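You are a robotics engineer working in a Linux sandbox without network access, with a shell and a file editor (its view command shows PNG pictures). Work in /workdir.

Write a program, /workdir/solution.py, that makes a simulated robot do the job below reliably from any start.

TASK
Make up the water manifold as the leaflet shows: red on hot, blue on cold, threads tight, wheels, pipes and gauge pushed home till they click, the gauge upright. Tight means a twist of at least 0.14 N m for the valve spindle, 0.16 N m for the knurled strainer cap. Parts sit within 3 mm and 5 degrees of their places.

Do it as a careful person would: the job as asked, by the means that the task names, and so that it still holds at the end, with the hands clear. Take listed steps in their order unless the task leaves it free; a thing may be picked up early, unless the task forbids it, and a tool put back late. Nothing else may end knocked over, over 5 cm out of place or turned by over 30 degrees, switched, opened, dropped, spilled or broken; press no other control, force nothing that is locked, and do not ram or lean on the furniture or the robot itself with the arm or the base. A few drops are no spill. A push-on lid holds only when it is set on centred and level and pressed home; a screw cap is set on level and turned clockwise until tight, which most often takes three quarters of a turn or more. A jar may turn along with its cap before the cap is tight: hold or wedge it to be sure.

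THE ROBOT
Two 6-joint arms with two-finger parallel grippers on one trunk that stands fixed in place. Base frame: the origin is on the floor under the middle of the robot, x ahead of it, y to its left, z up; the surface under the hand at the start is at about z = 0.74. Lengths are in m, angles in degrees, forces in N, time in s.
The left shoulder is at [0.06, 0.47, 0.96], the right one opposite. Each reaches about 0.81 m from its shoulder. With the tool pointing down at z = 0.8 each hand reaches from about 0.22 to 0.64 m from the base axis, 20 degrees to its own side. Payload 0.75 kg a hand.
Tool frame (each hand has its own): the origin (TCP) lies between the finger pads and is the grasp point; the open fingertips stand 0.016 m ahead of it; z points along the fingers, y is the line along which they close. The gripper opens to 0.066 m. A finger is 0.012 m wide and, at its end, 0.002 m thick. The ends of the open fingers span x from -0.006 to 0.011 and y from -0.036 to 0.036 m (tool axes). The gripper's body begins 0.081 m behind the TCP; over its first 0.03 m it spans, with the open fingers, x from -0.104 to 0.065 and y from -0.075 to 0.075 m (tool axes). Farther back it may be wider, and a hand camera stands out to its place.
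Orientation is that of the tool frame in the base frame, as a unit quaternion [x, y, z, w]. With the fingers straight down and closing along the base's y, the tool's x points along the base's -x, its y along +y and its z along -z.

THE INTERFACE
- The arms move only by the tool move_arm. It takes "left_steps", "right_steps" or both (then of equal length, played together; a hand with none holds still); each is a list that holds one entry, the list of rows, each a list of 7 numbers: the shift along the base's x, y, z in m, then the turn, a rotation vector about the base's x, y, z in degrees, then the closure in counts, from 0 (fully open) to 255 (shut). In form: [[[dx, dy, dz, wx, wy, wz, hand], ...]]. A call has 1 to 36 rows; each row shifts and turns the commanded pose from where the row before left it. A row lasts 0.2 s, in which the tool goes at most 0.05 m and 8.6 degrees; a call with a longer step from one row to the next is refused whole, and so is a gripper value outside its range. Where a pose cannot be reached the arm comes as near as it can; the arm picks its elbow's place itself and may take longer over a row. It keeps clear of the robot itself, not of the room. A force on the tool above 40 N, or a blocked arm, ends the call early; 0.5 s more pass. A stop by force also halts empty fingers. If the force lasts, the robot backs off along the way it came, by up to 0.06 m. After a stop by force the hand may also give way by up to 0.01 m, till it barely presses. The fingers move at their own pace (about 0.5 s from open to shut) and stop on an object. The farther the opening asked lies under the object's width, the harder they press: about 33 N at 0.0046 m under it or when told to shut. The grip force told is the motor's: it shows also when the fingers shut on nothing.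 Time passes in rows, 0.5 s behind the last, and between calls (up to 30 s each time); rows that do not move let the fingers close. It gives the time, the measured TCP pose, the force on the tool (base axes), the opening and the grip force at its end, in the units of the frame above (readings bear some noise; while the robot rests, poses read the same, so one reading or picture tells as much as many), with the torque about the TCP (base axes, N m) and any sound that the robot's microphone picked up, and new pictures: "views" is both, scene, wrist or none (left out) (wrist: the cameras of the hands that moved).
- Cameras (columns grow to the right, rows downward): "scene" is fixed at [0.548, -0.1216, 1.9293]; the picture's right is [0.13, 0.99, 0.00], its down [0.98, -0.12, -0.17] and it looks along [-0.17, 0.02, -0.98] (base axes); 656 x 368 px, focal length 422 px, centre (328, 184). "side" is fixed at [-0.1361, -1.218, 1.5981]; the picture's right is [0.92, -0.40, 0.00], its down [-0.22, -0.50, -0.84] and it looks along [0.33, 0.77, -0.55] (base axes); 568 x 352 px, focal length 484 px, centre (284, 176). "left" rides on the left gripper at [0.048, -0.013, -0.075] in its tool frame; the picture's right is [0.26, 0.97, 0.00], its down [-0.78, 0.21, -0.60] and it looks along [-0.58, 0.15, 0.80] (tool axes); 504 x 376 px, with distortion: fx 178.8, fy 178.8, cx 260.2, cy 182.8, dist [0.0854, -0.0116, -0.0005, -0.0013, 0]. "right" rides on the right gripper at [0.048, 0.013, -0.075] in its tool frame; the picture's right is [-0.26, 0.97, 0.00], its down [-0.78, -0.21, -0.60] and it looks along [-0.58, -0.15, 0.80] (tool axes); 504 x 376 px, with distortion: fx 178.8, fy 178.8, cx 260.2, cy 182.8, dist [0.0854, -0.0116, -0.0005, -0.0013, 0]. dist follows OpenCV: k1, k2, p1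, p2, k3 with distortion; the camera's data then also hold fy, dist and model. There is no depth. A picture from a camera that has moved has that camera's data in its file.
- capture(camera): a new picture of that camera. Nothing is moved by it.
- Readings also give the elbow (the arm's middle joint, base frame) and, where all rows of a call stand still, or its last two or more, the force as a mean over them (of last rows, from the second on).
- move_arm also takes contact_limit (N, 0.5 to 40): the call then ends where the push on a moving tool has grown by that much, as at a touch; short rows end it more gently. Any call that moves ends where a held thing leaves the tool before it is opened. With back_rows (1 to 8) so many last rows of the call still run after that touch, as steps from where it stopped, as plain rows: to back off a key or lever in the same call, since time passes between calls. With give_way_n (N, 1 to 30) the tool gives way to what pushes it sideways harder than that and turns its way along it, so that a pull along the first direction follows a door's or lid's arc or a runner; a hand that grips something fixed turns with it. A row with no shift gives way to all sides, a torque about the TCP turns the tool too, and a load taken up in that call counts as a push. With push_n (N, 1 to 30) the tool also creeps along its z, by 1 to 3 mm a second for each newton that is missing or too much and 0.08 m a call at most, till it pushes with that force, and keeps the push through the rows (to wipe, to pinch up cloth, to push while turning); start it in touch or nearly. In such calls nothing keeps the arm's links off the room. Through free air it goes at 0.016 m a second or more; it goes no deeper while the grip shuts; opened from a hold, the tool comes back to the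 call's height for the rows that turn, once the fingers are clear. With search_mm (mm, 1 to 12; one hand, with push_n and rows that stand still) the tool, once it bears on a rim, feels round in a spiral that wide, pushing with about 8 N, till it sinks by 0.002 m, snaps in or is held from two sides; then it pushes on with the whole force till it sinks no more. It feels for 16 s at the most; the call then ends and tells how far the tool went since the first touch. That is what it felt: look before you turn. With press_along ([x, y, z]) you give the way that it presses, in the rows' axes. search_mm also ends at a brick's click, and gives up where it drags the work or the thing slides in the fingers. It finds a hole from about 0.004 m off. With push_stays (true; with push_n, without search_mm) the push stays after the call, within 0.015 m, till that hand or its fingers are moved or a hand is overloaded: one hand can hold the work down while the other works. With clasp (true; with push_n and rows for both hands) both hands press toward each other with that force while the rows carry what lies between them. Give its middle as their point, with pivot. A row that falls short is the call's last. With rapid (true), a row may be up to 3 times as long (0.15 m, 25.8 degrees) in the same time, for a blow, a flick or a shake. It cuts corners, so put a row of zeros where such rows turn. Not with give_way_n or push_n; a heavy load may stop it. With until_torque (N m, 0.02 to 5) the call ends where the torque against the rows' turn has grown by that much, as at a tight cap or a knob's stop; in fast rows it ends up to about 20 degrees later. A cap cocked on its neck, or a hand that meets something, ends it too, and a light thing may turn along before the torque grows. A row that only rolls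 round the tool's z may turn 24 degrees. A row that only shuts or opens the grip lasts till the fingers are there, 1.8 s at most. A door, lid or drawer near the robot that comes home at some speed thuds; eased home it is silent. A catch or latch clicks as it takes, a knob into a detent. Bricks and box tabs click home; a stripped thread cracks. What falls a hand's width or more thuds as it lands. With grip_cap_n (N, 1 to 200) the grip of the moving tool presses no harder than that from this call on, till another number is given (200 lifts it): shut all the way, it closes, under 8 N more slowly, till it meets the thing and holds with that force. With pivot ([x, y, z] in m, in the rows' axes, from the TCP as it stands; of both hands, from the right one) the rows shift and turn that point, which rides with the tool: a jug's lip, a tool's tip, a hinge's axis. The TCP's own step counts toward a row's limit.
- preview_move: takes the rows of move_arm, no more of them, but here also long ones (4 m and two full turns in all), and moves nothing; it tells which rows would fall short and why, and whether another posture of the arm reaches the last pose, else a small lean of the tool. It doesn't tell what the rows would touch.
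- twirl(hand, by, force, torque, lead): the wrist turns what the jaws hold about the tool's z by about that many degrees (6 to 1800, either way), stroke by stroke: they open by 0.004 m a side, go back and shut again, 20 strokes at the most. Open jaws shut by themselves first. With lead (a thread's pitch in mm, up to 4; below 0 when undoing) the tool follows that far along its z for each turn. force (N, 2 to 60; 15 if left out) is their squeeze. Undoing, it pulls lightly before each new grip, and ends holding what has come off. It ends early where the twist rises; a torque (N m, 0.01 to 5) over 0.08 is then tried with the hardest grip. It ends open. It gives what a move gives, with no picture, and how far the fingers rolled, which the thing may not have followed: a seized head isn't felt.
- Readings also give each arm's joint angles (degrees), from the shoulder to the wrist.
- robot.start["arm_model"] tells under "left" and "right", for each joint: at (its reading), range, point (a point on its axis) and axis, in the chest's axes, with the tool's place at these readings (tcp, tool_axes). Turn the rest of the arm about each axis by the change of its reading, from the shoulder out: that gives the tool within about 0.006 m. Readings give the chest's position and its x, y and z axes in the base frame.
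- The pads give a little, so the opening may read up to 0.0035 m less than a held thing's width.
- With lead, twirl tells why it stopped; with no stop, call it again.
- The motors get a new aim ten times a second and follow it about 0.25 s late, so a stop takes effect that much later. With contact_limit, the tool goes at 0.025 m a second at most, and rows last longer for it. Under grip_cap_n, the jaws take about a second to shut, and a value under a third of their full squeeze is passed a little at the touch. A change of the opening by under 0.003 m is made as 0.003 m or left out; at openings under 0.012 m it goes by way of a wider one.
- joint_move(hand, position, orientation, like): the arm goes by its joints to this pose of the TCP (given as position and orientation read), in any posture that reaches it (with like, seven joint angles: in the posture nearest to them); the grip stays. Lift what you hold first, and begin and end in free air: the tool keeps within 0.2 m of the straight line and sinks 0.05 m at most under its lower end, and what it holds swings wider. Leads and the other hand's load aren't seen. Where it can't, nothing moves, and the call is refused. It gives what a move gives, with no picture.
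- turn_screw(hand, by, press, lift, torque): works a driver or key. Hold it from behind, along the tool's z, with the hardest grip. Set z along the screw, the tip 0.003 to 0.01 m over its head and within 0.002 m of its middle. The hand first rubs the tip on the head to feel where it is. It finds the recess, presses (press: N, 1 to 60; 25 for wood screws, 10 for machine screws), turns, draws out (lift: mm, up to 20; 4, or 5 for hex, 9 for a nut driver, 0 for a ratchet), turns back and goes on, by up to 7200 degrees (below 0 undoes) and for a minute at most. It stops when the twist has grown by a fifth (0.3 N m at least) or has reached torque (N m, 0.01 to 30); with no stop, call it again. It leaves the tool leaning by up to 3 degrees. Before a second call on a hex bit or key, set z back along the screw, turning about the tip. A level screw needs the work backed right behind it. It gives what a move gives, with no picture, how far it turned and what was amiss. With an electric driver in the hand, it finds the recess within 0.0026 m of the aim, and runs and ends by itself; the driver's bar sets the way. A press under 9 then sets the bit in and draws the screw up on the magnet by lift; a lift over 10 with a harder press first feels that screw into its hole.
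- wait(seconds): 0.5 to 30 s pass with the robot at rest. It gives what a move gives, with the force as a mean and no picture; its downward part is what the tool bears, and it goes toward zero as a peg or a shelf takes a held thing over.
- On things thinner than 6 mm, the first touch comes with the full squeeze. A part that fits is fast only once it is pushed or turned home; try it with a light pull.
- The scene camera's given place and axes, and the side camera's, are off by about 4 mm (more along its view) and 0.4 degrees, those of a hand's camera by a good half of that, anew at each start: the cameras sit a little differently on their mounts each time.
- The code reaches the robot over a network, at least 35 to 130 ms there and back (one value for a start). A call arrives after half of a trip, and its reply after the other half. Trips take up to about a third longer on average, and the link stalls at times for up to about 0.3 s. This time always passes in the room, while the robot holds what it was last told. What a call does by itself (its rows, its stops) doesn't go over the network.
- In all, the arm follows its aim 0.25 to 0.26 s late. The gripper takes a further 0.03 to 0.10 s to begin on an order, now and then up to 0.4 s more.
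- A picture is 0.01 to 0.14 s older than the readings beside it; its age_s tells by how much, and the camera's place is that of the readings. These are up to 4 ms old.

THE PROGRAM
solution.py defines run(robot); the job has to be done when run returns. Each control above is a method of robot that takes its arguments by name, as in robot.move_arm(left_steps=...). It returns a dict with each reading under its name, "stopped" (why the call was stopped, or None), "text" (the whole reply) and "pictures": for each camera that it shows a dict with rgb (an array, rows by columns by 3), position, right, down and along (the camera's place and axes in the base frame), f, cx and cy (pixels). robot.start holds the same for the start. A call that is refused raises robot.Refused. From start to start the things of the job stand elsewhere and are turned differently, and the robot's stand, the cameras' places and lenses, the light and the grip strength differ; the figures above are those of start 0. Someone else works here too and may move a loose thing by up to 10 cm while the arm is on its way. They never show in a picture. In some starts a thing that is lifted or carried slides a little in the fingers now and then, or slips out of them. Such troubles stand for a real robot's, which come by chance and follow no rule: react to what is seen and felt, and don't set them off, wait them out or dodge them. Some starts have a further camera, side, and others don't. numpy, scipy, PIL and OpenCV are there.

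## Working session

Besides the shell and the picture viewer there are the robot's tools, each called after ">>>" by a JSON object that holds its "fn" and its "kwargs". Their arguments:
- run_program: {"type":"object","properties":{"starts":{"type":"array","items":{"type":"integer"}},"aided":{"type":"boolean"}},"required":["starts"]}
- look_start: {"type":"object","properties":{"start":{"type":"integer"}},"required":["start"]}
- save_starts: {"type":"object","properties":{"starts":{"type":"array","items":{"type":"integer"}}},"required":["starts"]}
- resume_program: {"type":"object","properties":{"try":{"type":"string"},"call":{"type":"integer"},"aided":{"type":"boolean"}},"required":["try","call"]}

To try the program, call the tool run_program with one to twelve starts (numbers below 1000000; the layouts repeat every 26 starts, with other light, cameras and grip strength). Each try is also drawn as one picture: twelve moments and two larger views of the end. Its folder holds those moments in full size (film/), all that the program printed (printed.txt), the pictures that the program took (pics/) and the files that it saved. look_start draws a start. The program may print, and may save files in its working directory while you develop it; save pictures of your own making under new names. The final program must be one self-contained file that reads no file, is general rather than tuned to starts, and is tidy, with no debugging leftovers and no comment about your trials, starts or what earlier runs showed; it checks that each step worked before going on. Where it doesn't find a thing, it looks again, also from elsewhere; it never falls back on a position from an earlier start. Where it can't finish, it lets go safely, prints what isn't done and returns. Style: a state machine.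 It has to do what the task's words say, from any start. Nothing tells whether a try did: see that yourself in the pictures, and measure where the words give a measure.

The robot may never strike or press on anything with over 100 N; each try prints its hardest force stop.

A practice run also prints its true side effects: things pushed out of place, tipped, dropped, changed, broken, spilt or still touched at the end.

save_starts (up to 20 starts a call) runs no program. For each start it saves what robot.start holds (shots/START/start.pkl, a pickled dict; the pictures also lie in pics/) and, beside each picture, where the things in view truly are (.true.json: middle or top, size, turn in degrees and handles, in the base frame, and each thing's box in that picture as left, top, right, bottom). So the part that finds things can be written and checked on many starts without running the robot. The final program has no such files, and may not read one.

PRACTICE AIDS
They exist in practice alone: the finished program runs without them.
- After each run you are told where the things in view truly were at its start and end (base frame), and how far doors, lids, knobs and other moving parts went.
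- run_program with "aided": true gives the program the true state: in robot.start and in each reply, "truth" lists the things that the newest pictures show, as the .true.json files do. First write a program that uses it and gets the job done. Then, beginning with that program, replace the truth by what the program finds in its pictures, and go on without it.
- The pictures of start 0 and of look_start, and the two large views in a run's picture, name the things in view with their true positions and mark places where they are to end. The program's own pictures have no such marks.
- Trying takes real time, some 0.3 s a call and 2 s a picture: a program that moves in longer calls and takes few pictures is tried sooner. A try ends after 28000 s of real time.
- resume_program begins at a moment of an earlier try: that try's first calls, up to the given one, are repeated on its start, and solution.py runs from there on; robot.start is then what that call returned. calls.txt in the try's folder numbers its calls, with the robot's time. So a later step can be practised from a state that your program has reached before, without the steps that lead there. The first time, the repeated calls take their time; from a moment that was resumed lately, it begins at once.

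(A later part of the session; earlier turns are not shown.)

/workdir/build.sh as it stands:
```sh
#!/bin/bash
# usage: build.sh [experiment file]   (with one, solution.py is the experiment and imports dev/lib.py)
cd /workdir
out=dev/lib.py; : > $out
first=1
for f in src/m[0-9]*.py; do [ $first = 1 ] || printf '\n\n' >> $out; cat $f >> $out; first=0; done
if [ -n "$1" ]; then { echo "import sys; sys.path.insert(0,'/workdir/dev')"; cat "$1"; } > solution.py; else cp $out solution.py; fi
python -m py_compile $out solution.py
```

```bash
cd /workdir && ./build.sh exp/full.py && cat solution.py
```

```text
import sys; sys.path.insert(0,'/workdir/dev')
import os
os.environ['OMP_NUM_THREADS']=os.environ['OPENBLAS_NUM_THREADS']='1'
from harness import *
def run(robot): drive(robot,stop=lambda F:F.mishaps>8)
```

>>> {"fn": "run_program", "kwargs": {"starts": [52,54,57,68,70,71,73,74], "aided": true}}

```text
start 52: the program ran to its end; ended at 1786 s after 1269 calls; force stops 0; side effects: none; picture: runs/035_start52/film.png
truly, at the start (base frame, m): mesh strainer middle [0.333, -0.505, 0.787], turned -75.0 degrees; valve spindle middle [0.388, -0.592, 0.752], turned -112.0 degrees; red handwheel middle [0.399, 0.068, 0.751], turned 72.0 degrees; red pipe tail middle [0.337, 0.187, 0.754], turned -90.0 degrees; valve spindle middle [0.333, -0.313, 0.752], turned -141.0 degrees; red handwheel middle [0.605, 0.26, 0.751], turned -49.0 degrees; red pipe tail middle [0.337, 0.281, 0.754], turned -90.0 degrees; valve spindle middle [0.345, -0.228, 0.752], turned 23.0 degrees; blue handwheel middle [0.608, -0.023, 0.751], turned -150.0 degrees; blue pipe tail middle [0.337, 0.137, 0.754], turned -90.0 degrees; valve spindle middle [0.401, -0.144,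 0.752], turned 178.0 degrees; blue handwheel middle [0.424, -0.002, 0.751], turned 32.0 degrees; blue pipe tail middle [0.337, 0.235, 0.754], turned -90.0 degrees; knurled strainer cap middle [0.433, -0.487, 0.773], turned -116.0 degrees; pressure gauge middle [0.281, -0.08, 0.763], turned 68.0 degrees
truly, at the end (base frame, m): mesh strainer middle [0.515, -0.29, 0.817], turned 119.0 degrees; valve spindle middle [0.515, -0.155, 0.828], turned 105.0 degrees; red handwheel middle [0.515, -0.01, 0.849], turned 1.0 degrees; red pipe tail middle [0.434, 0.055, 0.785], turned -90.0 degrees; valve spindle middle [0.515, 0.055, 0.828], turned 100.0 degrees; red handwheel middle [0.515, 0.055, 0.849], turned -164.0 degrees; red pipe tail middle [0.434, -0.01, 0.785], turned -90.0 degrees; valve spindle middle [0.515, -0.01, 0.828], turned 106.0 degrees; blue handwheel middle [0.515, -0.09, 0.849], turned -15.0 degrees; blue pipe tail middle [0.434, -0.09, 0.785], turned -90.0 degrees; valve spindle middle [0.515, -0.09, 0.828], turned 94.0 degrees; blue handwheel middle [0.515, -0.155, 0.849], turned 105.0 degrees; blue pipe tail middle [0.434, -0.155, 0.785], turned -90.0 degrees; knurled strainer cap middle [0.515, -0.29, 0.843], turned 109.0 degrees; pressure gauge middle [0.515, -0.222, 0.827], turned -90.0 degrees; folded orange t-shirt middle [0.445, 0.688, 0.769], turned -89.0 degrees
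shove: a pose is out of the reach of the left arm

start 54: the program ran to its end; ended at 1749 s after 1248 calls; force stops 0; side effects: none; picture: runs/035_start54/film.png
truly, at the start (base frame, m): mesh strainer middle [0.38, -0.417, 0.787], turned -86.0 degrees; valve spindle middle [0.408, 0.057, 0.752], turned -37.0 degrees; red handwheel middle [0.46, 0.156, 0.751], turned -176.0 degrees; red pipe tail middle [0.387, 0.287, 0.754], turned -90.0 degrees; valve spindle middle [0.595, -0.278, 0.752], turned 136.0 degrees; red handwheel middle [0.504, 0.375, 0.751], turned -64.0 degrees; red pipe tail middle [0.387, 0.381, 0.754], turned -90.0 degrees; valve spindle middle [0.392, -0.114, 0.752], turned 82.0 degrees; blue handwheel middle [0.48, 0.048, 0.751], turned -147.0 degrees; blue pipe tail middle [0.387, 0.237, 0.754], turned -90.0 degrees; valve spindle middle [0.432, -0.051, 0.752], turned -51.0 degrees; blue handwheel middle [0.592, 0.272, 0.751], turned 103.0 degrees; blue pipe tail middle [0.387, 0.335, 0.754], turned -90.0 degrees; knurled strainer cap middle [0.441, -0.418, 0.773], turned -89.0 degrees; pressure gauge middle [0.642, -0.091, 0.763], turned -34.0 degrees
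truly, at the end (base frame, m): mesh strainer middle [0.565, -0.19, 0.817], turned -56.0 degrees; valve spindle middle [0.565, 0.09, 0.828], turned 89.0 degrees; red handwheel middle [0.565, 0.155, 0.849], turned 60.0 degrees; red pipe tail middle [0.484, 0.155, 0.785], turned -90.0 degrees; valve spindle middle [0.565, 0.155, 0.828], turned 2.0 degrees; red handwheel middle [0.565, 0.09, 0.849], turned -15.0 degrees; red pipe tail middle [0.484, 0.09, 0.785], turned -90.0 degrees; valve spindle middle [0.565, -0.055, 0.828], turned 88.0 degrees; blue handwheel middle [0.565, 0.01, 0.849], turned 149.0 degrees; blue pipe tail middle [0.484, 0.01, 0.785], turned -90.0 degrees; valve spindle middle [0.565, 0.01, 0.828], turned 105.0 degrees; blue handwheel middle [0.565, -0.055, 0.849], turned 75.0 degrees; blue pipe tail middle [0.484, -0.055, 0.785], turned -90.0 degrees; knurled strainer cap middle [0.565, -0.19, 0.843], turned 112.0 degrees; pressure gauge middle [0.565, -0.122, 0.827], turned -90.0 degrees
choose: no red pipe can be taken

start 57: the program ran to its end; ended at 1750 s after 1227 calls; force stops 1, the hardest at 40 N; side effects: none; picture: runs/035_start57/film.png
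truly, at the start (base frame, m): mesh strainer middle [0.401, -0.419, 0.787], turned -93.0 degrees; valve spindle middle [0.414, -0.532, 0.752], turned 27.0 degrees; red handwheel middle [0.281, 0.33, 0.751], turned 26.0 degrees; red pipe tail middle [0.387, 0.287, 0.754], turned -90.0 degrees; valve spindle middle [0.454, -0.097, 0.752], turned -155.0 degrees; red handwheel middle [0.423, 0.074, 0.751], turned 148.0 degrees; red pipe tail middle [0.387, 0.381, 0.754], turned -90.0 degrees; valve spindle middle [0.393, -0.169, 0.752], turned -4.0 degrees; blue handwheel middle [0.638, 0.358, 0.751], turned 113.0 degrees; blue pipe tail middle [0.387, 0.237, 0.754], turned -90.0 degrees; valve spindle middle [0.489, -0.188, 0.752], turned 28.0 degrees; blue handwheel middle [0.504, 0.22, 0.751], turned 70.0 degrees; blue pipe tail middle [0.387, 0.335, 0.754], turned -90.0 degrees; knurled strainer cap middle [0.451, -0.408, 0.773], turned -99.0 degrees; pressure gauge middle [0.634, 0.068, 0.763], turned 60.0 degrees
truly, at the end (base frame, m): mesh strainer middle [0.564, -0.191, 0.817], turned -32.0 degrees; valve spindle middle [0.565, 0.01, 0.828], turned 100.0 degrees; red handwheel middle [0.565, 0.155, 0.849], turned 135.0 degrees; red pipe tail middle [0.484, 0.155, 0.785], turned -90.0 degrees; valve spindle middle [0.565, 0.09, 0.828], turned 77.0 degrees; red handwheel middle [0.565, 0.09, 0.849], turned 104.0 degrees; red pipe tail middle [0.484, 0.09, 0.785], turned -90.0 degrees; valve spindle middle [0.565, -0.055, 0.828], turned 103.0 degrees; blue handwheel middle [0.565, 0.01, 0.849], turned 151.0 degrees; blue pipe tail middle [0.484, 0.01, 0.785], turned -90.0 degrees; valve spindle middle [0.565, 0.155, 0.828], turned 15.0 degrees; blue handwheel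 middle [0.565, -0.055, 0.849], turned 46.0 degrees; blue pipe tail middle [0.484, -0.055, 0.785], turned -90.0 degrees; knurled strainer cap middle [0.565, -0.19, 0.843], turned -38.0 degrees; pressure gauge middle [0.565, -0.122, 0.827], turned -89.0 degrees
insert: the left arm stopped in row 2 (left hand): the force on the tool passed its limit at 40 N (the readings are from after the stop); the commanded pose is now the measured one

start 68: the program ran to its end; ended at 1825 s after 1422 calls; force stops 1, the hardest at 40 N; side effects: none; picture: runs/035_start68/film.png
truly, at the start (base frame, m): mesh strainer middle [0.333, -0.404, 0.787], turned -86.0 degrees; valve spindle middle [0.375, 0.073, 0.752], turned -132.0 degrees; red handwheel middle [0.62, 0.169, 0.751], turned -116.0 degrees; red pipe tail middle [0.337, 0.287, 0.754], turned -90.0 degrees; valve spindle middle [0.433, -0.208, 0.752], turned -76.0 degrees; red handwheel middle [0.585, 0.031, 0.751], turned 18.0 degrees; red pipe tail middle [0.337, 0.381, 0.754], turned -90.0 degrees; valve spindle middle [0.555, -0.53, 0.752], turned 112.0 degrees; blue handwheel middle [0.502, 0.264, 0.751], turned 74.0 degrees; blue pipe tail middle [0.337, 0.237, 0.754], turned -90.0 degrees; valve spindle middle [0.396, 0.005, 0.752], turned 175.0 degrees; blue handwheel middle [0.43, 0.44, 0.751], turned -18.0 degrees; blue pipe tail middle [0.337, 0.335, 0.754], turned -90.0 degrees; knurled strainer cap middle [0.438, -0.356, 0.773], turned -74.0 degrees; pressure gauge middle [0.408, -0.123, 0.763], turned -109.0 degrees
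truly, at the end (base frame, m): mesh strainer middle [0.515, -0.19, 0.817], turned 68.0 degrees; valve spindle middle [0.515, 0.09, 0.828], turned 2.0 degrees; red handwheel middle [0.515, 0.155, 0.849], turned -106.0 degrees; red pipe tail middle [0.434, 0.09, 0.785], turned -90.0 degrees; valve spindle middle [0.515, -0.055, 0.828], turned 150.0 degrees; red handwheel middle [0.515, 0.09, 0.849], turned -15.0 degrees; red pipe tail middle [0.434, 0.155, 0.785], turned -90.0 degrees; valve spindle middle [0.515, 0.155, 0.828], turned 26.0 degrees; blue handwheel middle [0.515, -0.055, 0.849], turned 119.0 degrees; blue pipe tail middle [0.434, 0.01, 0.785], turned -90.0 degrees; valve spindle middle [0.515, 0.01, 0.828], turned 88.0 degrees; blue handwheel middle [0.515, 0.01, 0.849], turned 73.0 degrees; blue pipe tail middle [0.434, -0.055, 0.785], turned -90.0 degrees; knurled strainer cap middle [0.515, -0.19, 0.843], turned 138.0 degrees; pressure gauge middle [0.515, -0.122, 0.827], turned -90.0 degrees; folded orange t-shirt middle [0.445, 0.788, 0.769], turned -89.0 degrees
inspect: the blue pipe 3 is not in its seat
push: the left arm stopped in row 2 (left hand): the force on the tool passed its limit at 40 N (the readings are from after the stop); the commanded pose is now the measured one

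start 70: the program ran to its end; ended at 1927 s after 1392 calls; force stops 0; side effects: none; picture: runs/035_start70/film.png
truly, at the start (base frame, m): mesh strainer middle [0.402, -0.397, 0.787], turned -91.0 degrees; valve spindle middle [0.418, -0.171, 0.752], turned -172.0 degrees; red handwheel middle [0.375, 0.085, 0.751], turned 31.0 degrees; red pipe tail middle [0.387, 0.287, 0.754], turned -90.0 degrees; valve spindle middle [0.351, -0.219, 0.752], turned -66.0 degrees; red handwheel middle [0.49, 0.421, 0.751], turned -91.0 degrees; red pipe tail middle [0.387, 0.381, 0.754], turned -90.0 degrees; valve spindle middle [0.333, 0.007, 0.752], turned 14.0 degrees; blue handwheel middle [0.329, 0.161, 0.751], turned -22.0 degrees; blue pipe tail middle [0.387, 0.237, 0.754], turned -90.0 degrees; valve spindle middle [0.63, -0.113, 0.752], turned 25.0 degrees; blue handwheel middle [0.56, 0.312, 0.751], turned 139.0 degrees; blue pipe tail middle [0.387, 0.335, 0.754], turned -90.0 degrees; knurled strainer cap middle [0.489, -0.356, 0.773], turned -108.0 degrees; pressure gauge middle [0.426, -0.084, 0.763], turned 103.0 degrees
truly, at the end (base frame, m): mesh strainer middle [0.565, -0.19, 0.817], turned 180.0 degrees; valve spindle middle [0.565, 0.01, 0.828], turned 113.0 degrees; red handwheel middle [0.565, 0.09, 0.849], turned 30.0 degrees; red pipe tail middle [0.484, 0.09, 0.785], turned -90.0 degrees; valve spindle middle [0.565, -0.055, 0.828], turned 110.0 degrees; red handwheel middle [0.565, 0.155, 0.849], turned 16.0 degrees; red pipe tail middle [0.484, 0.155, 0.785], turned -90.0 degrees; valve spindle middle [0.565, 0.09, 0.828], turned 91.0 degrees; blue handwheel middle [0.565, -0.055, 0.849], turned -45.0 degrees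; blue pipe tail middle [0.484, 0.01, 0.785], turned -90.0 degrees; valve spindle middle [0.565, 0.155, 0.828], turned -89.0 degrees; blue handwheel middle [0.565, 0.01, 0.849], turned 179.0 degrees; blue pipe tail middle [0.484, -0.055, 0.785], turned -90.0 degrees; knurled strainer cap middle [0.565, -0.19, 0.843], turned 61.0 degrees; pressure gauge middle [0.565, -0.122, 0.827], turned -91.0 degrees
pick: the left arm stopped in row 4 (left hand): the held thing left the tool; the commanded pose is now the measured one

start 71: the program ran to its end; ended at 2251 s after 1604 calls; force stops 0; side effects: none; picture: runs/035_start71/film.png
truly, at the start (base frame, m): mesh strainer middle [0.448, -0.298, 0.787], turned -101.0 degrees; valve spindle middle [0.33, 0.07, 0.752], turned -174.0 degrees; red handwheel middle [0.352, 0.233, 0.751], turned 45.0 degrees; red pipe tail middle [0.337, 0.387, 0.754], turned -90.0 degrees; valve spindle middle [0.428, -0.01, 0.752], turned 145.0 degrees; red handwheel middle [0.697, 0.342, 0.751], turned 163.0 degrees; red pipe tail middle [0.337, 0.481, 0.754], turned -90.0 degrees; valve spindle middle [0.298, -0.006, 0.752], turned -47.0 degrees; blue handwheel middle [0.528, 0.384, 0.751], turned 65.0 degrees; blue pipe tail middle [0.337, 0.337, 0.754], turned -90.0 degrees; valve spindle middle [0.402, 0.094, 0.752], turned 28.0 degrees; blue handwheel middle [0.595, 0.354, 0.751], turned -39.0 degrees; blue pipe tail middle [0.337, 0.435, 0.754], turned -90.0 degrees; knurled strainer cap middle [0.385, -0.307, 0.773], turned -78.0 degrees; pressure gauge middle [0.578, 0.059, 0.763], turned 88.0 degrees
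truly, at the end (base frame, m): mesh strainer middle [0.514, -0.09, 0.817], turned 148.0 degrees; valve spindle middle [0.515, 0.045, 0.828], turned 88.0 degrees; red handwheel middle [0.515, 0.19, 0.849], turned 46.0 degrees; red pipe tail middle [0.434, 0.255, 0.785], turned -90.0 degrees; valve spindle middle [0.515, 0.255, 0.828], turned -1.0 degrees; red handwheel middle [0.697, 0.342, 0.751], turned 163.0 degrees; red pipe tail middle [0.434, 0.19, 0.785], turned -90.0 degrees; valve spindle middle [0.515, 0.19, 0.828], turned 29.0 degrees; blue handwheel middle [0.515, 0.045, 0.849], turned 59.0 degrees; blue pipe tail middle [0.434, 0.045, 0.785], turned -90.0 degrees; valve spindle middle [0.515, 0.11, 0.828], turned 94.0 degrees; blue handwheel middle [0.515, 0.11, 0.849], turned -45.0 degrees; blue pipe tail middle [0.434, 0.11, 0.785], turned -90.0 degrees; knurled strainer cap middle [0.515, -0.09, 0.843], turned 102.0 degrees; pressure gauge middle [0.515, -0.022, 0.827], turned -90.0 degrees
choose: no red wheel can be taken
choose: no red wheel can be taken
choose: no red wheel can be taken
choose: no red wheel can be taken
choose: no red wheel can be taken

start 73: the program ran to its end; ended at 1729 s after 1266 calls; force stops 0; side effects: none; picture: runs/035_start73/film.png
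truly, at the start (base frame, m): mesh strainer middle [0.426, -0.286, 0.787], turned -81.0 degrees; valve spindle middle [0.344, 0.021, 0.752], turned -85.0 degrees; red handwheel middle [0.473, 0.45, 0.751], turned 126.0 degrees; red pipe tail middle [0.337, 0.337, 0.754], turned -90.0 degrees; valve spindle middle [0.556, 0.142, 0.755], turned 20.0 degrees; red handwheel middle [0.586, 0.301, 0.751], turned -111.0 degrees; red pipe tail middle [0.337, 0.431, 0.754], turned -90.0 degrees; valve spindle middle [0.554, -0.014, 0.755], turned 82.0 degrees; blue handwheel middle [0.583, 0.454, 0.751], turned 54.0 degrees; blue pipe tail middle [0.337, 0.287, 0.754], turned -90.0 degrees; valve spindle middle [0.305, -0.072, 0.752], turned -158.0 degrees; blue handwheel middle [0.328, 0.212, 0.751], turned 50.0 degrees; blue pipe tail middle [0.337, 0.385, 0.754], turned -90.0 degrees; knurled strainer cap middle [0.429, -0.346, 0.773], turned -69.0 degrees; pressure gauge middle [0.518, -0.324, 0.763], turned 106.0 degrees
truly, at the end (base frame, m): mesh strainer middle [0.515, -0.141, 0.818], turned -121.0 degrees; valve spindle middle [0.515, -0.005, 0.828], turned 89.0 degrees; red handwheel middle [0.515, 0.14, 0.849], turned -136.0 degrees; red pipe tail middle [0.434, 0.14, 0.785], turned -90.0 degrees; valve spindle middle [0.515, 0.205, 0.828], turned -96.0 degrees; red handwheel middle [0.515, 0.205, 0.849], turned 166.0 degrees; red pipe tail middle [0.434, 0.205, 0.785], turned -90.0 degrees; valve spindle middle [0.515, 0.14, 0.828], turned -4.0 degrees; blue handwheel middle [0.515, 0.06, 0.849], turned -45.0 degrees; blue pipe tail middle [0.434, -0.005, 0.785], turned -90.0 degrees; valve spindle middle [0.515, 0.06, 0.828], turned 101.0 degrees;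 blue handwheel middle [0.515, -0.005, 0.849], turned -76.0 degrees; blue pipe tail middle [0.434, 0.06, 0.785], turned -90.0 degrees; knurled strainer cap middle [0.515, -0.14, 0.843], turned 91.0 degrees; pressure gauge middle [0.515, -0.072, 0.827], turned -90.0 degrees
lay: a pose is out of the reach of the right arm

start 74: the program ran to its end; ended at 1752 s after 1194 calls; force stops 0; side effects: none; picture: runs/035_start74/film.png
truly, at the start (base frame, m): mesh strainer middle [0.37, -0.41, 0.787], turned -98.0 degrees; valve spindle middle [0.463, -0.222, 0.752], turned 75.0 degrees; red handwheel middle [0.497, 0.245, 0.751], turned -102.0 degrees; red pipe tail middle [0.387, 0.287, 0.754], turned -90.0 degrees; valve spindle middle [0.394, -0.047, 0.752], turned -36.0 degrees; red handwheel middle [0.384, 0.1, 0.751], turned -58.0 degrees; red pipe tail middle [0.387, 0.381, 0.754], turned -90.0 degrees; valve spindle middle [0.428, -0.116, 0.752], turned 113.0 degrees; blue handwheel middle [0.624, 0.319, 0.751], turned -11.0 degrees; blue pipe tail middle [0.387, 0.237, 0.754], turned -90.0 degrees; valve spindle middle [0.308, -0.276, 0.752], turned 155.0 degrees; blue handwheel middle [0.281, 0.204, 0.751], turned -135.0 degrees; blue pipe tail middle [0.387, 0.335, 0.754], turned -90.0 degrees; knurled strainer cap middle [0.443, -0.414, 0.773], turned -102.0 degrees; pressure gauge middle [0.372, -0.511, 0.763], turned -151.0 degrees; leaflet middle [0.77, 0.009, 0.873], turned -88.0 degrees
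truly, at the end (base frame, m): mesh strainer middle [0.565, -0.19, 0.818], turned 70.0 degrees; valve spindle middle [0.565, -0.055, 0.828], turned 102.0 degrees; red handwheel middle [0.565, 0.09, 0.849], turned -31.0 degrees; red pipe tail middle [0.484, 0.155, 0.785], turned -90.0 degrees; valve spindle middle [0.565, 0.01, 0.828], turned 120.0 degrees; red handwheel middle [0.565, 0.155, 0.849], turned -45.0 degrees; red pipe tail middle [0.484, 0.09, 0.785], turned -90.0 degrees; valve spindle middle [0.565, 0.09, 0.828], turned 90.0 degrees; blue handwheel middle [0.565, 0.01, 0.849], turned 19.0 degrees; blue pipe tail middle [0.484, -0.055, 0.785], turned -90.0 degrees; valve spindle middle [0.565, 0.155, 0.828], turned 19.0 degrees; blue handwheel middle [0.565, -0.055, 0.849], turned 119.0 degrees; blue pipe tail middle [0.484, 0.01, 0.785], turned -90.0 degrees; knurled strainer cap middle [0.565, -0.19, 0.843], turned 139.0 degrees; pressure gauge middle [0.565, -0.122, 0.827], turned -90.0 degrees
choose: no blue pipe can be taken
```

```bash
cd /workdir; ls; ls runs 2>/dev/null | tail -20; cat build.sh; wc -l src/*.py
```

```text
__pycache__
build.sh
dev
exp
pics
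runs
shots
solution.py
src
start0
v
031_start36
031_start41
032_start27
032_start29
032_start30
032_start32
033_start33
033_start34
033_start35
033_start37
034_start116
034_start117
035_start52
035_start54
035_start57
035_start68
035_start70
035_start71
035_start73
035_start74
#!/bin/bash
# usage: build.sh [experiment file]   (with one, solution.py is the experiment and imports dev/lib.py)
cd /workdir
out=dev/lib.py; : > $out
first=1
for f in src/m[0-9]*.py; do [ $first = 1 ] || printf '\n\n' >> $out; cat $f >> $out; first=0; done
if [ -n "$1" ]; then { echo "import sys; sys.path.insert(0,'/workdir/dev')"; cat "$1"; } > solution.py; else cp $out solution.py; fi
python -m py_compile $out solution.py
     8 src/m0_head.py
   170 src/m1_kin.py
   174 src/m2_arm.py
   195 src/m3_shape.py
   306 src/m4_vision.py
   194 src/m5_parts.py
   272 src/m6_find.py
   487 src/m7_plan.py
   181 src/m8_hands.py
   438 src/m9_states.py
  2425 total
```

```bash
cd /workdir; python dev/lg.py 035_start71 | tail -80; ls runs/035_start71
```

```text
 [0 set_up] [3 calibrate]
 [35 survey]...........
 [68 survey].........................
 [145 choose] gauge left 9.4 lay [ 63. -195. 23.] tilt0 w49 skew17 lean24 [145 close_in] [149 pick] h.53 [155 lay] laying left 0.5 tip (0,) tilt0 refused refused h.48..
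 [170 choose] spindle left 3.9 direct [-186. -183. 13.] tilt90 w25 skew0 lean50 [170 close_in] [176 pick] h.75 [184 insert] refused refused refused h.66 h.65 h.64[-1.6 -0.2 1.2] sink4.7(F11/19) h.63[0.1 -0.4 -4.4] [203 let_go] [206 screw] left 2.8 (25, 60)------------------ T(24.0/0.23/1.4) T(24.0/0.27/2.7) [315 inspect] seated 0.77 [ -0. 0. -11.9] OK
 [319 choose] spindle left 8.6 lay [-113. -162. 12.] tilt90 w25 skew-0 lean20 [319 close_in] [323 pick] h.78 [329 lay] laying left 6.0 tip (0,) tilt90 h.85..
 [341 choose] spindle left 5.5 direct [-135. -190. 13.] tilt90 w25 skew0 lean40 [341 close_in] [345 pick] h.78 [357 insert] h.72 h.70 h.70[-0.6 0.5 2.6] sink5.4(F11/21) h.65[0.2 0.2 -5.4] [373 let_go] [376 screw] left 1.9 (15, 120)-------- T(25.2/0.36/1.9) T(25.2/0.29/1.9) [460 inspect] seated 0.76 [ -0. -0. -11.8] OK
 [464 choose] spindle left 8.0 lay [-217. -261. 12.] tilt90 w25 skew0 lean0 [464 close_in] [469 pick] h.81 [477 lay] laying left 3.8 tip (0,) tilt90 h.82....
 [494 choose] spindle left 3.7 direct [-175. -212. 12.] tilt90 w25 skew0 lean45 [494 close_in] [498 pick] h.77 [504 insert] refused h.59 h.65 h.67[-0.7 -0.6 5.5] sink5.0(F11/19) h.68[0.6 -0.1 -4.9] [520 let_go] [523 screw] left 0.1 (0, 180)----- T(23.2/0.28/3.7) T(25.2/0.35/2.3) [623 inspect] seated 0.71 [ 0.1 0.2 -11.8] OK
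 [628 choose] spindle right 7.8 lay [ -87. -262. 12.] tilt90 w25 skew-0 lean10 [628 close_in] [633 pick] h.71 [639 lay] laying right 3.9 tip (0,) tilt90 h.72..
 [652 choose] spindle left 3.8 direct [-173. -211. 12.] tilt90 w25 skew0 lean45 [652 close_in] [657 pick] h.80 [663 insert] refused h.63 h.63 h.64[-1.9 0. 3.2] sink4.9(F11/22) h.67[0.4 0.1 -4.9] [680 let_go] [683 screw] left 0.3 (5, 180)----- T(23.2/0.29/2.7) T(26.8/0.18/1.4) [747 inspect] seated 0.69 [ 0. 0. -12.] OK
 [752 choose] blue wheel left 0.8 direct [ 13. 128. 12.] tilt0 w36 skew0 lean25 [752 close_in] [756 pick] h.84 [762 insert] h.84 h.81 h.82[-0.1 0.6 3.8] sink11.0(F2/5) h.78[-0.4 0.2 -10.9] [775 push] snap sink12.6(F14/23) [779 let_go] [782 inspect] seated 0.88 [ -0.5 0.2 -12. ] OK
 [785 choose] blue wheel left 0.7 direct [80. 98. 12.] tilt0 w36 skew0 lean15 [785 close_in] [791 pick] h.85 [797 insert] h.85 h.82 h.82[0.3 0.5 4.5] sink11.2(F2/0) h.83[-0.1 0.3 -10.7] [809 push] snap sink11.9(F11/18) [812 let_go] [815 inspect] seated 0.84 [ -0.5 0.2 -12.1] OK
 [818 choose] red wheel left 0.6 direct [-163. -22. 12.] tilt0 w36 skew0 lean15 [818 close_in] [822 pick] h.85 [828 insert] h.83 h.82 h.78[0.5 0.6 4.9] sink10.5(F8/16) h.77[0.1 1. -10.8] [844 push] snap sink11.6(F5/5) [845 let_go] [848 inspect] seated 0.87 [ -0.6 0.1 -12.2] OK
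 [851 choose] nothing none >>choose: no red wheel can be taken
 [851 survey].........................
 [924 choose] nothing none >>choose: no red wheel can be taken
 [924 survey].........................
 [997 choose] nothing none >>choose: no red wheel can be taken
 [997 survey].........................
 [1072 choose] nothing none >>choose: no red wheel can be taken
 [1072 survey].........................
 [1147 choose] nothing none >>choose: no red wheel can be taken
 [1147 survey]...............................
 [1240 choose] strainer right 0.4 direct [ -67. -552. 48.] tilt0 w22 skew0 lean15 [1240 close_in] [1244 pick] h.79 [1250 insert] h.80 h.85 h.82[-0.4 -0.1 3.6] sink32.6(F2/4) h.85[-0.4 -0.4 -32.7] [1267 let_go] [1270 inspect] seated 0.81 [ -0. 0. -39.4] OK
 [1273 choose] cap right 0.5 direct [-130. -561. 34.] tilt0 w38 skew0 lean15 [1273 close_in] [1277 pick] h.88 [1283 insert] h.87 h.91 h.89[-0.4 -1.1 2.8] sink10.5(F2/11) h.89[-0. -0.4 -9.8] [1296 let_go] [1299 screw] right 1.6 (20, 120)--------- T(39.2/0.35/6.3) T(38.8/0.32/6.1) [1381 inspect] seated 0.78 [ 0. 0.1 -14. ] OK
 [1386 choose] gauge left 5.1 lay [-172. -322. 17.] tilt53 w49 skew0 lean20 [1386 close_in] [1391 pick] h.92 [1397 lay] laying left 1.9 tip (0,) tilt0 h.91..
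 [1409 choose] dial 140.0/140 gauge right 3.4 direct [-174. -253. 23.] tilt1 w49 skew0 lean30 [1411 close_in] [1415 pick] h.63 [1421 insert] h.66 h.71 h.65[1.5 -0.6 1. ] sink11.8(F2/1) h.69[-0.5 -0.8 -11.3] [1432 push] snap sink12.9(F11/18) [1435 let_go] [1438 inspect] seated 0.85 [ 0.1 0.4 -13.7] dial -90.8/-90 OK
 [1441 choose] blue pipe left 1.1 direct [-178. 83. 16.] tilt90 w20 skew0 lean0 [1441 close_in] [1446 pick] h.76 [1456 insert] h.73 h.60 h.67[-2.2 0.3 8.5] sink15.0(F2/14) h.67[0.2 -0.1 -14.6] [1473 push] snap sink16.6(F11/22) [1476 let_go] [1479 inspect] seated 0.77 [ 0.2 0.3 -15.3] OK
 [1484 choose] blue pipe left 1.5 direct [-178. 180. 15.] tilt90 w20 skew0 lean0 [1484 close_in] [1488 pick] h.68 [1494 insert] h.75 h.74 h.76[-0.6 -0.6 6.4] sink15.0(F2/12) h.70[0.2 0.1 -14.9] [1512 push] snap sink17.1(F14/10) [1516 let_go] [1519 inspect] seated 0.77 [ 0.3 0.1 -15.5] OK
 [1522 choose] red pipe left 0.8 direct [-179. 226. 15.] tilt90 w20 skew0 lean0 [1522 close_in] [1526 pick] h.74 [1532 insert] h.74 h.75 h.77[-0.1 0.8 5.9] sink15.0(F5/14) h.67[0.3 -0.1 -15.3] [1548 push] snap sink17.2(F17/27) [1553 let_go] [1556 inspect] seated 0.80 [ 0.3 0.2 -15.3] OK
 [1560 choose] red pipe left 1.5 direct [-178. 133. 13.] tilt90 w20 skew0 lean0 [1560 close_in] [1564 pick] h.63 [1570 insert] h.68 h.67 h.72[-0.3 0. 6.2] sink15.6(F2/10) h.68[1.6 0.2 -14.8] [1584 push] snap sink18.8(F14/21) [1589 let_go] [1592 inspect] seated 0.75 [ 0.2 0. -15.4] OK
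 [1596 choose] [1596 finish] >>undone ['red wheel 1'] calls 1597 real 2475 cpu 282
calls.txt
dv
film
film.png
log.txt
pics
printed.txt
solution.py
```

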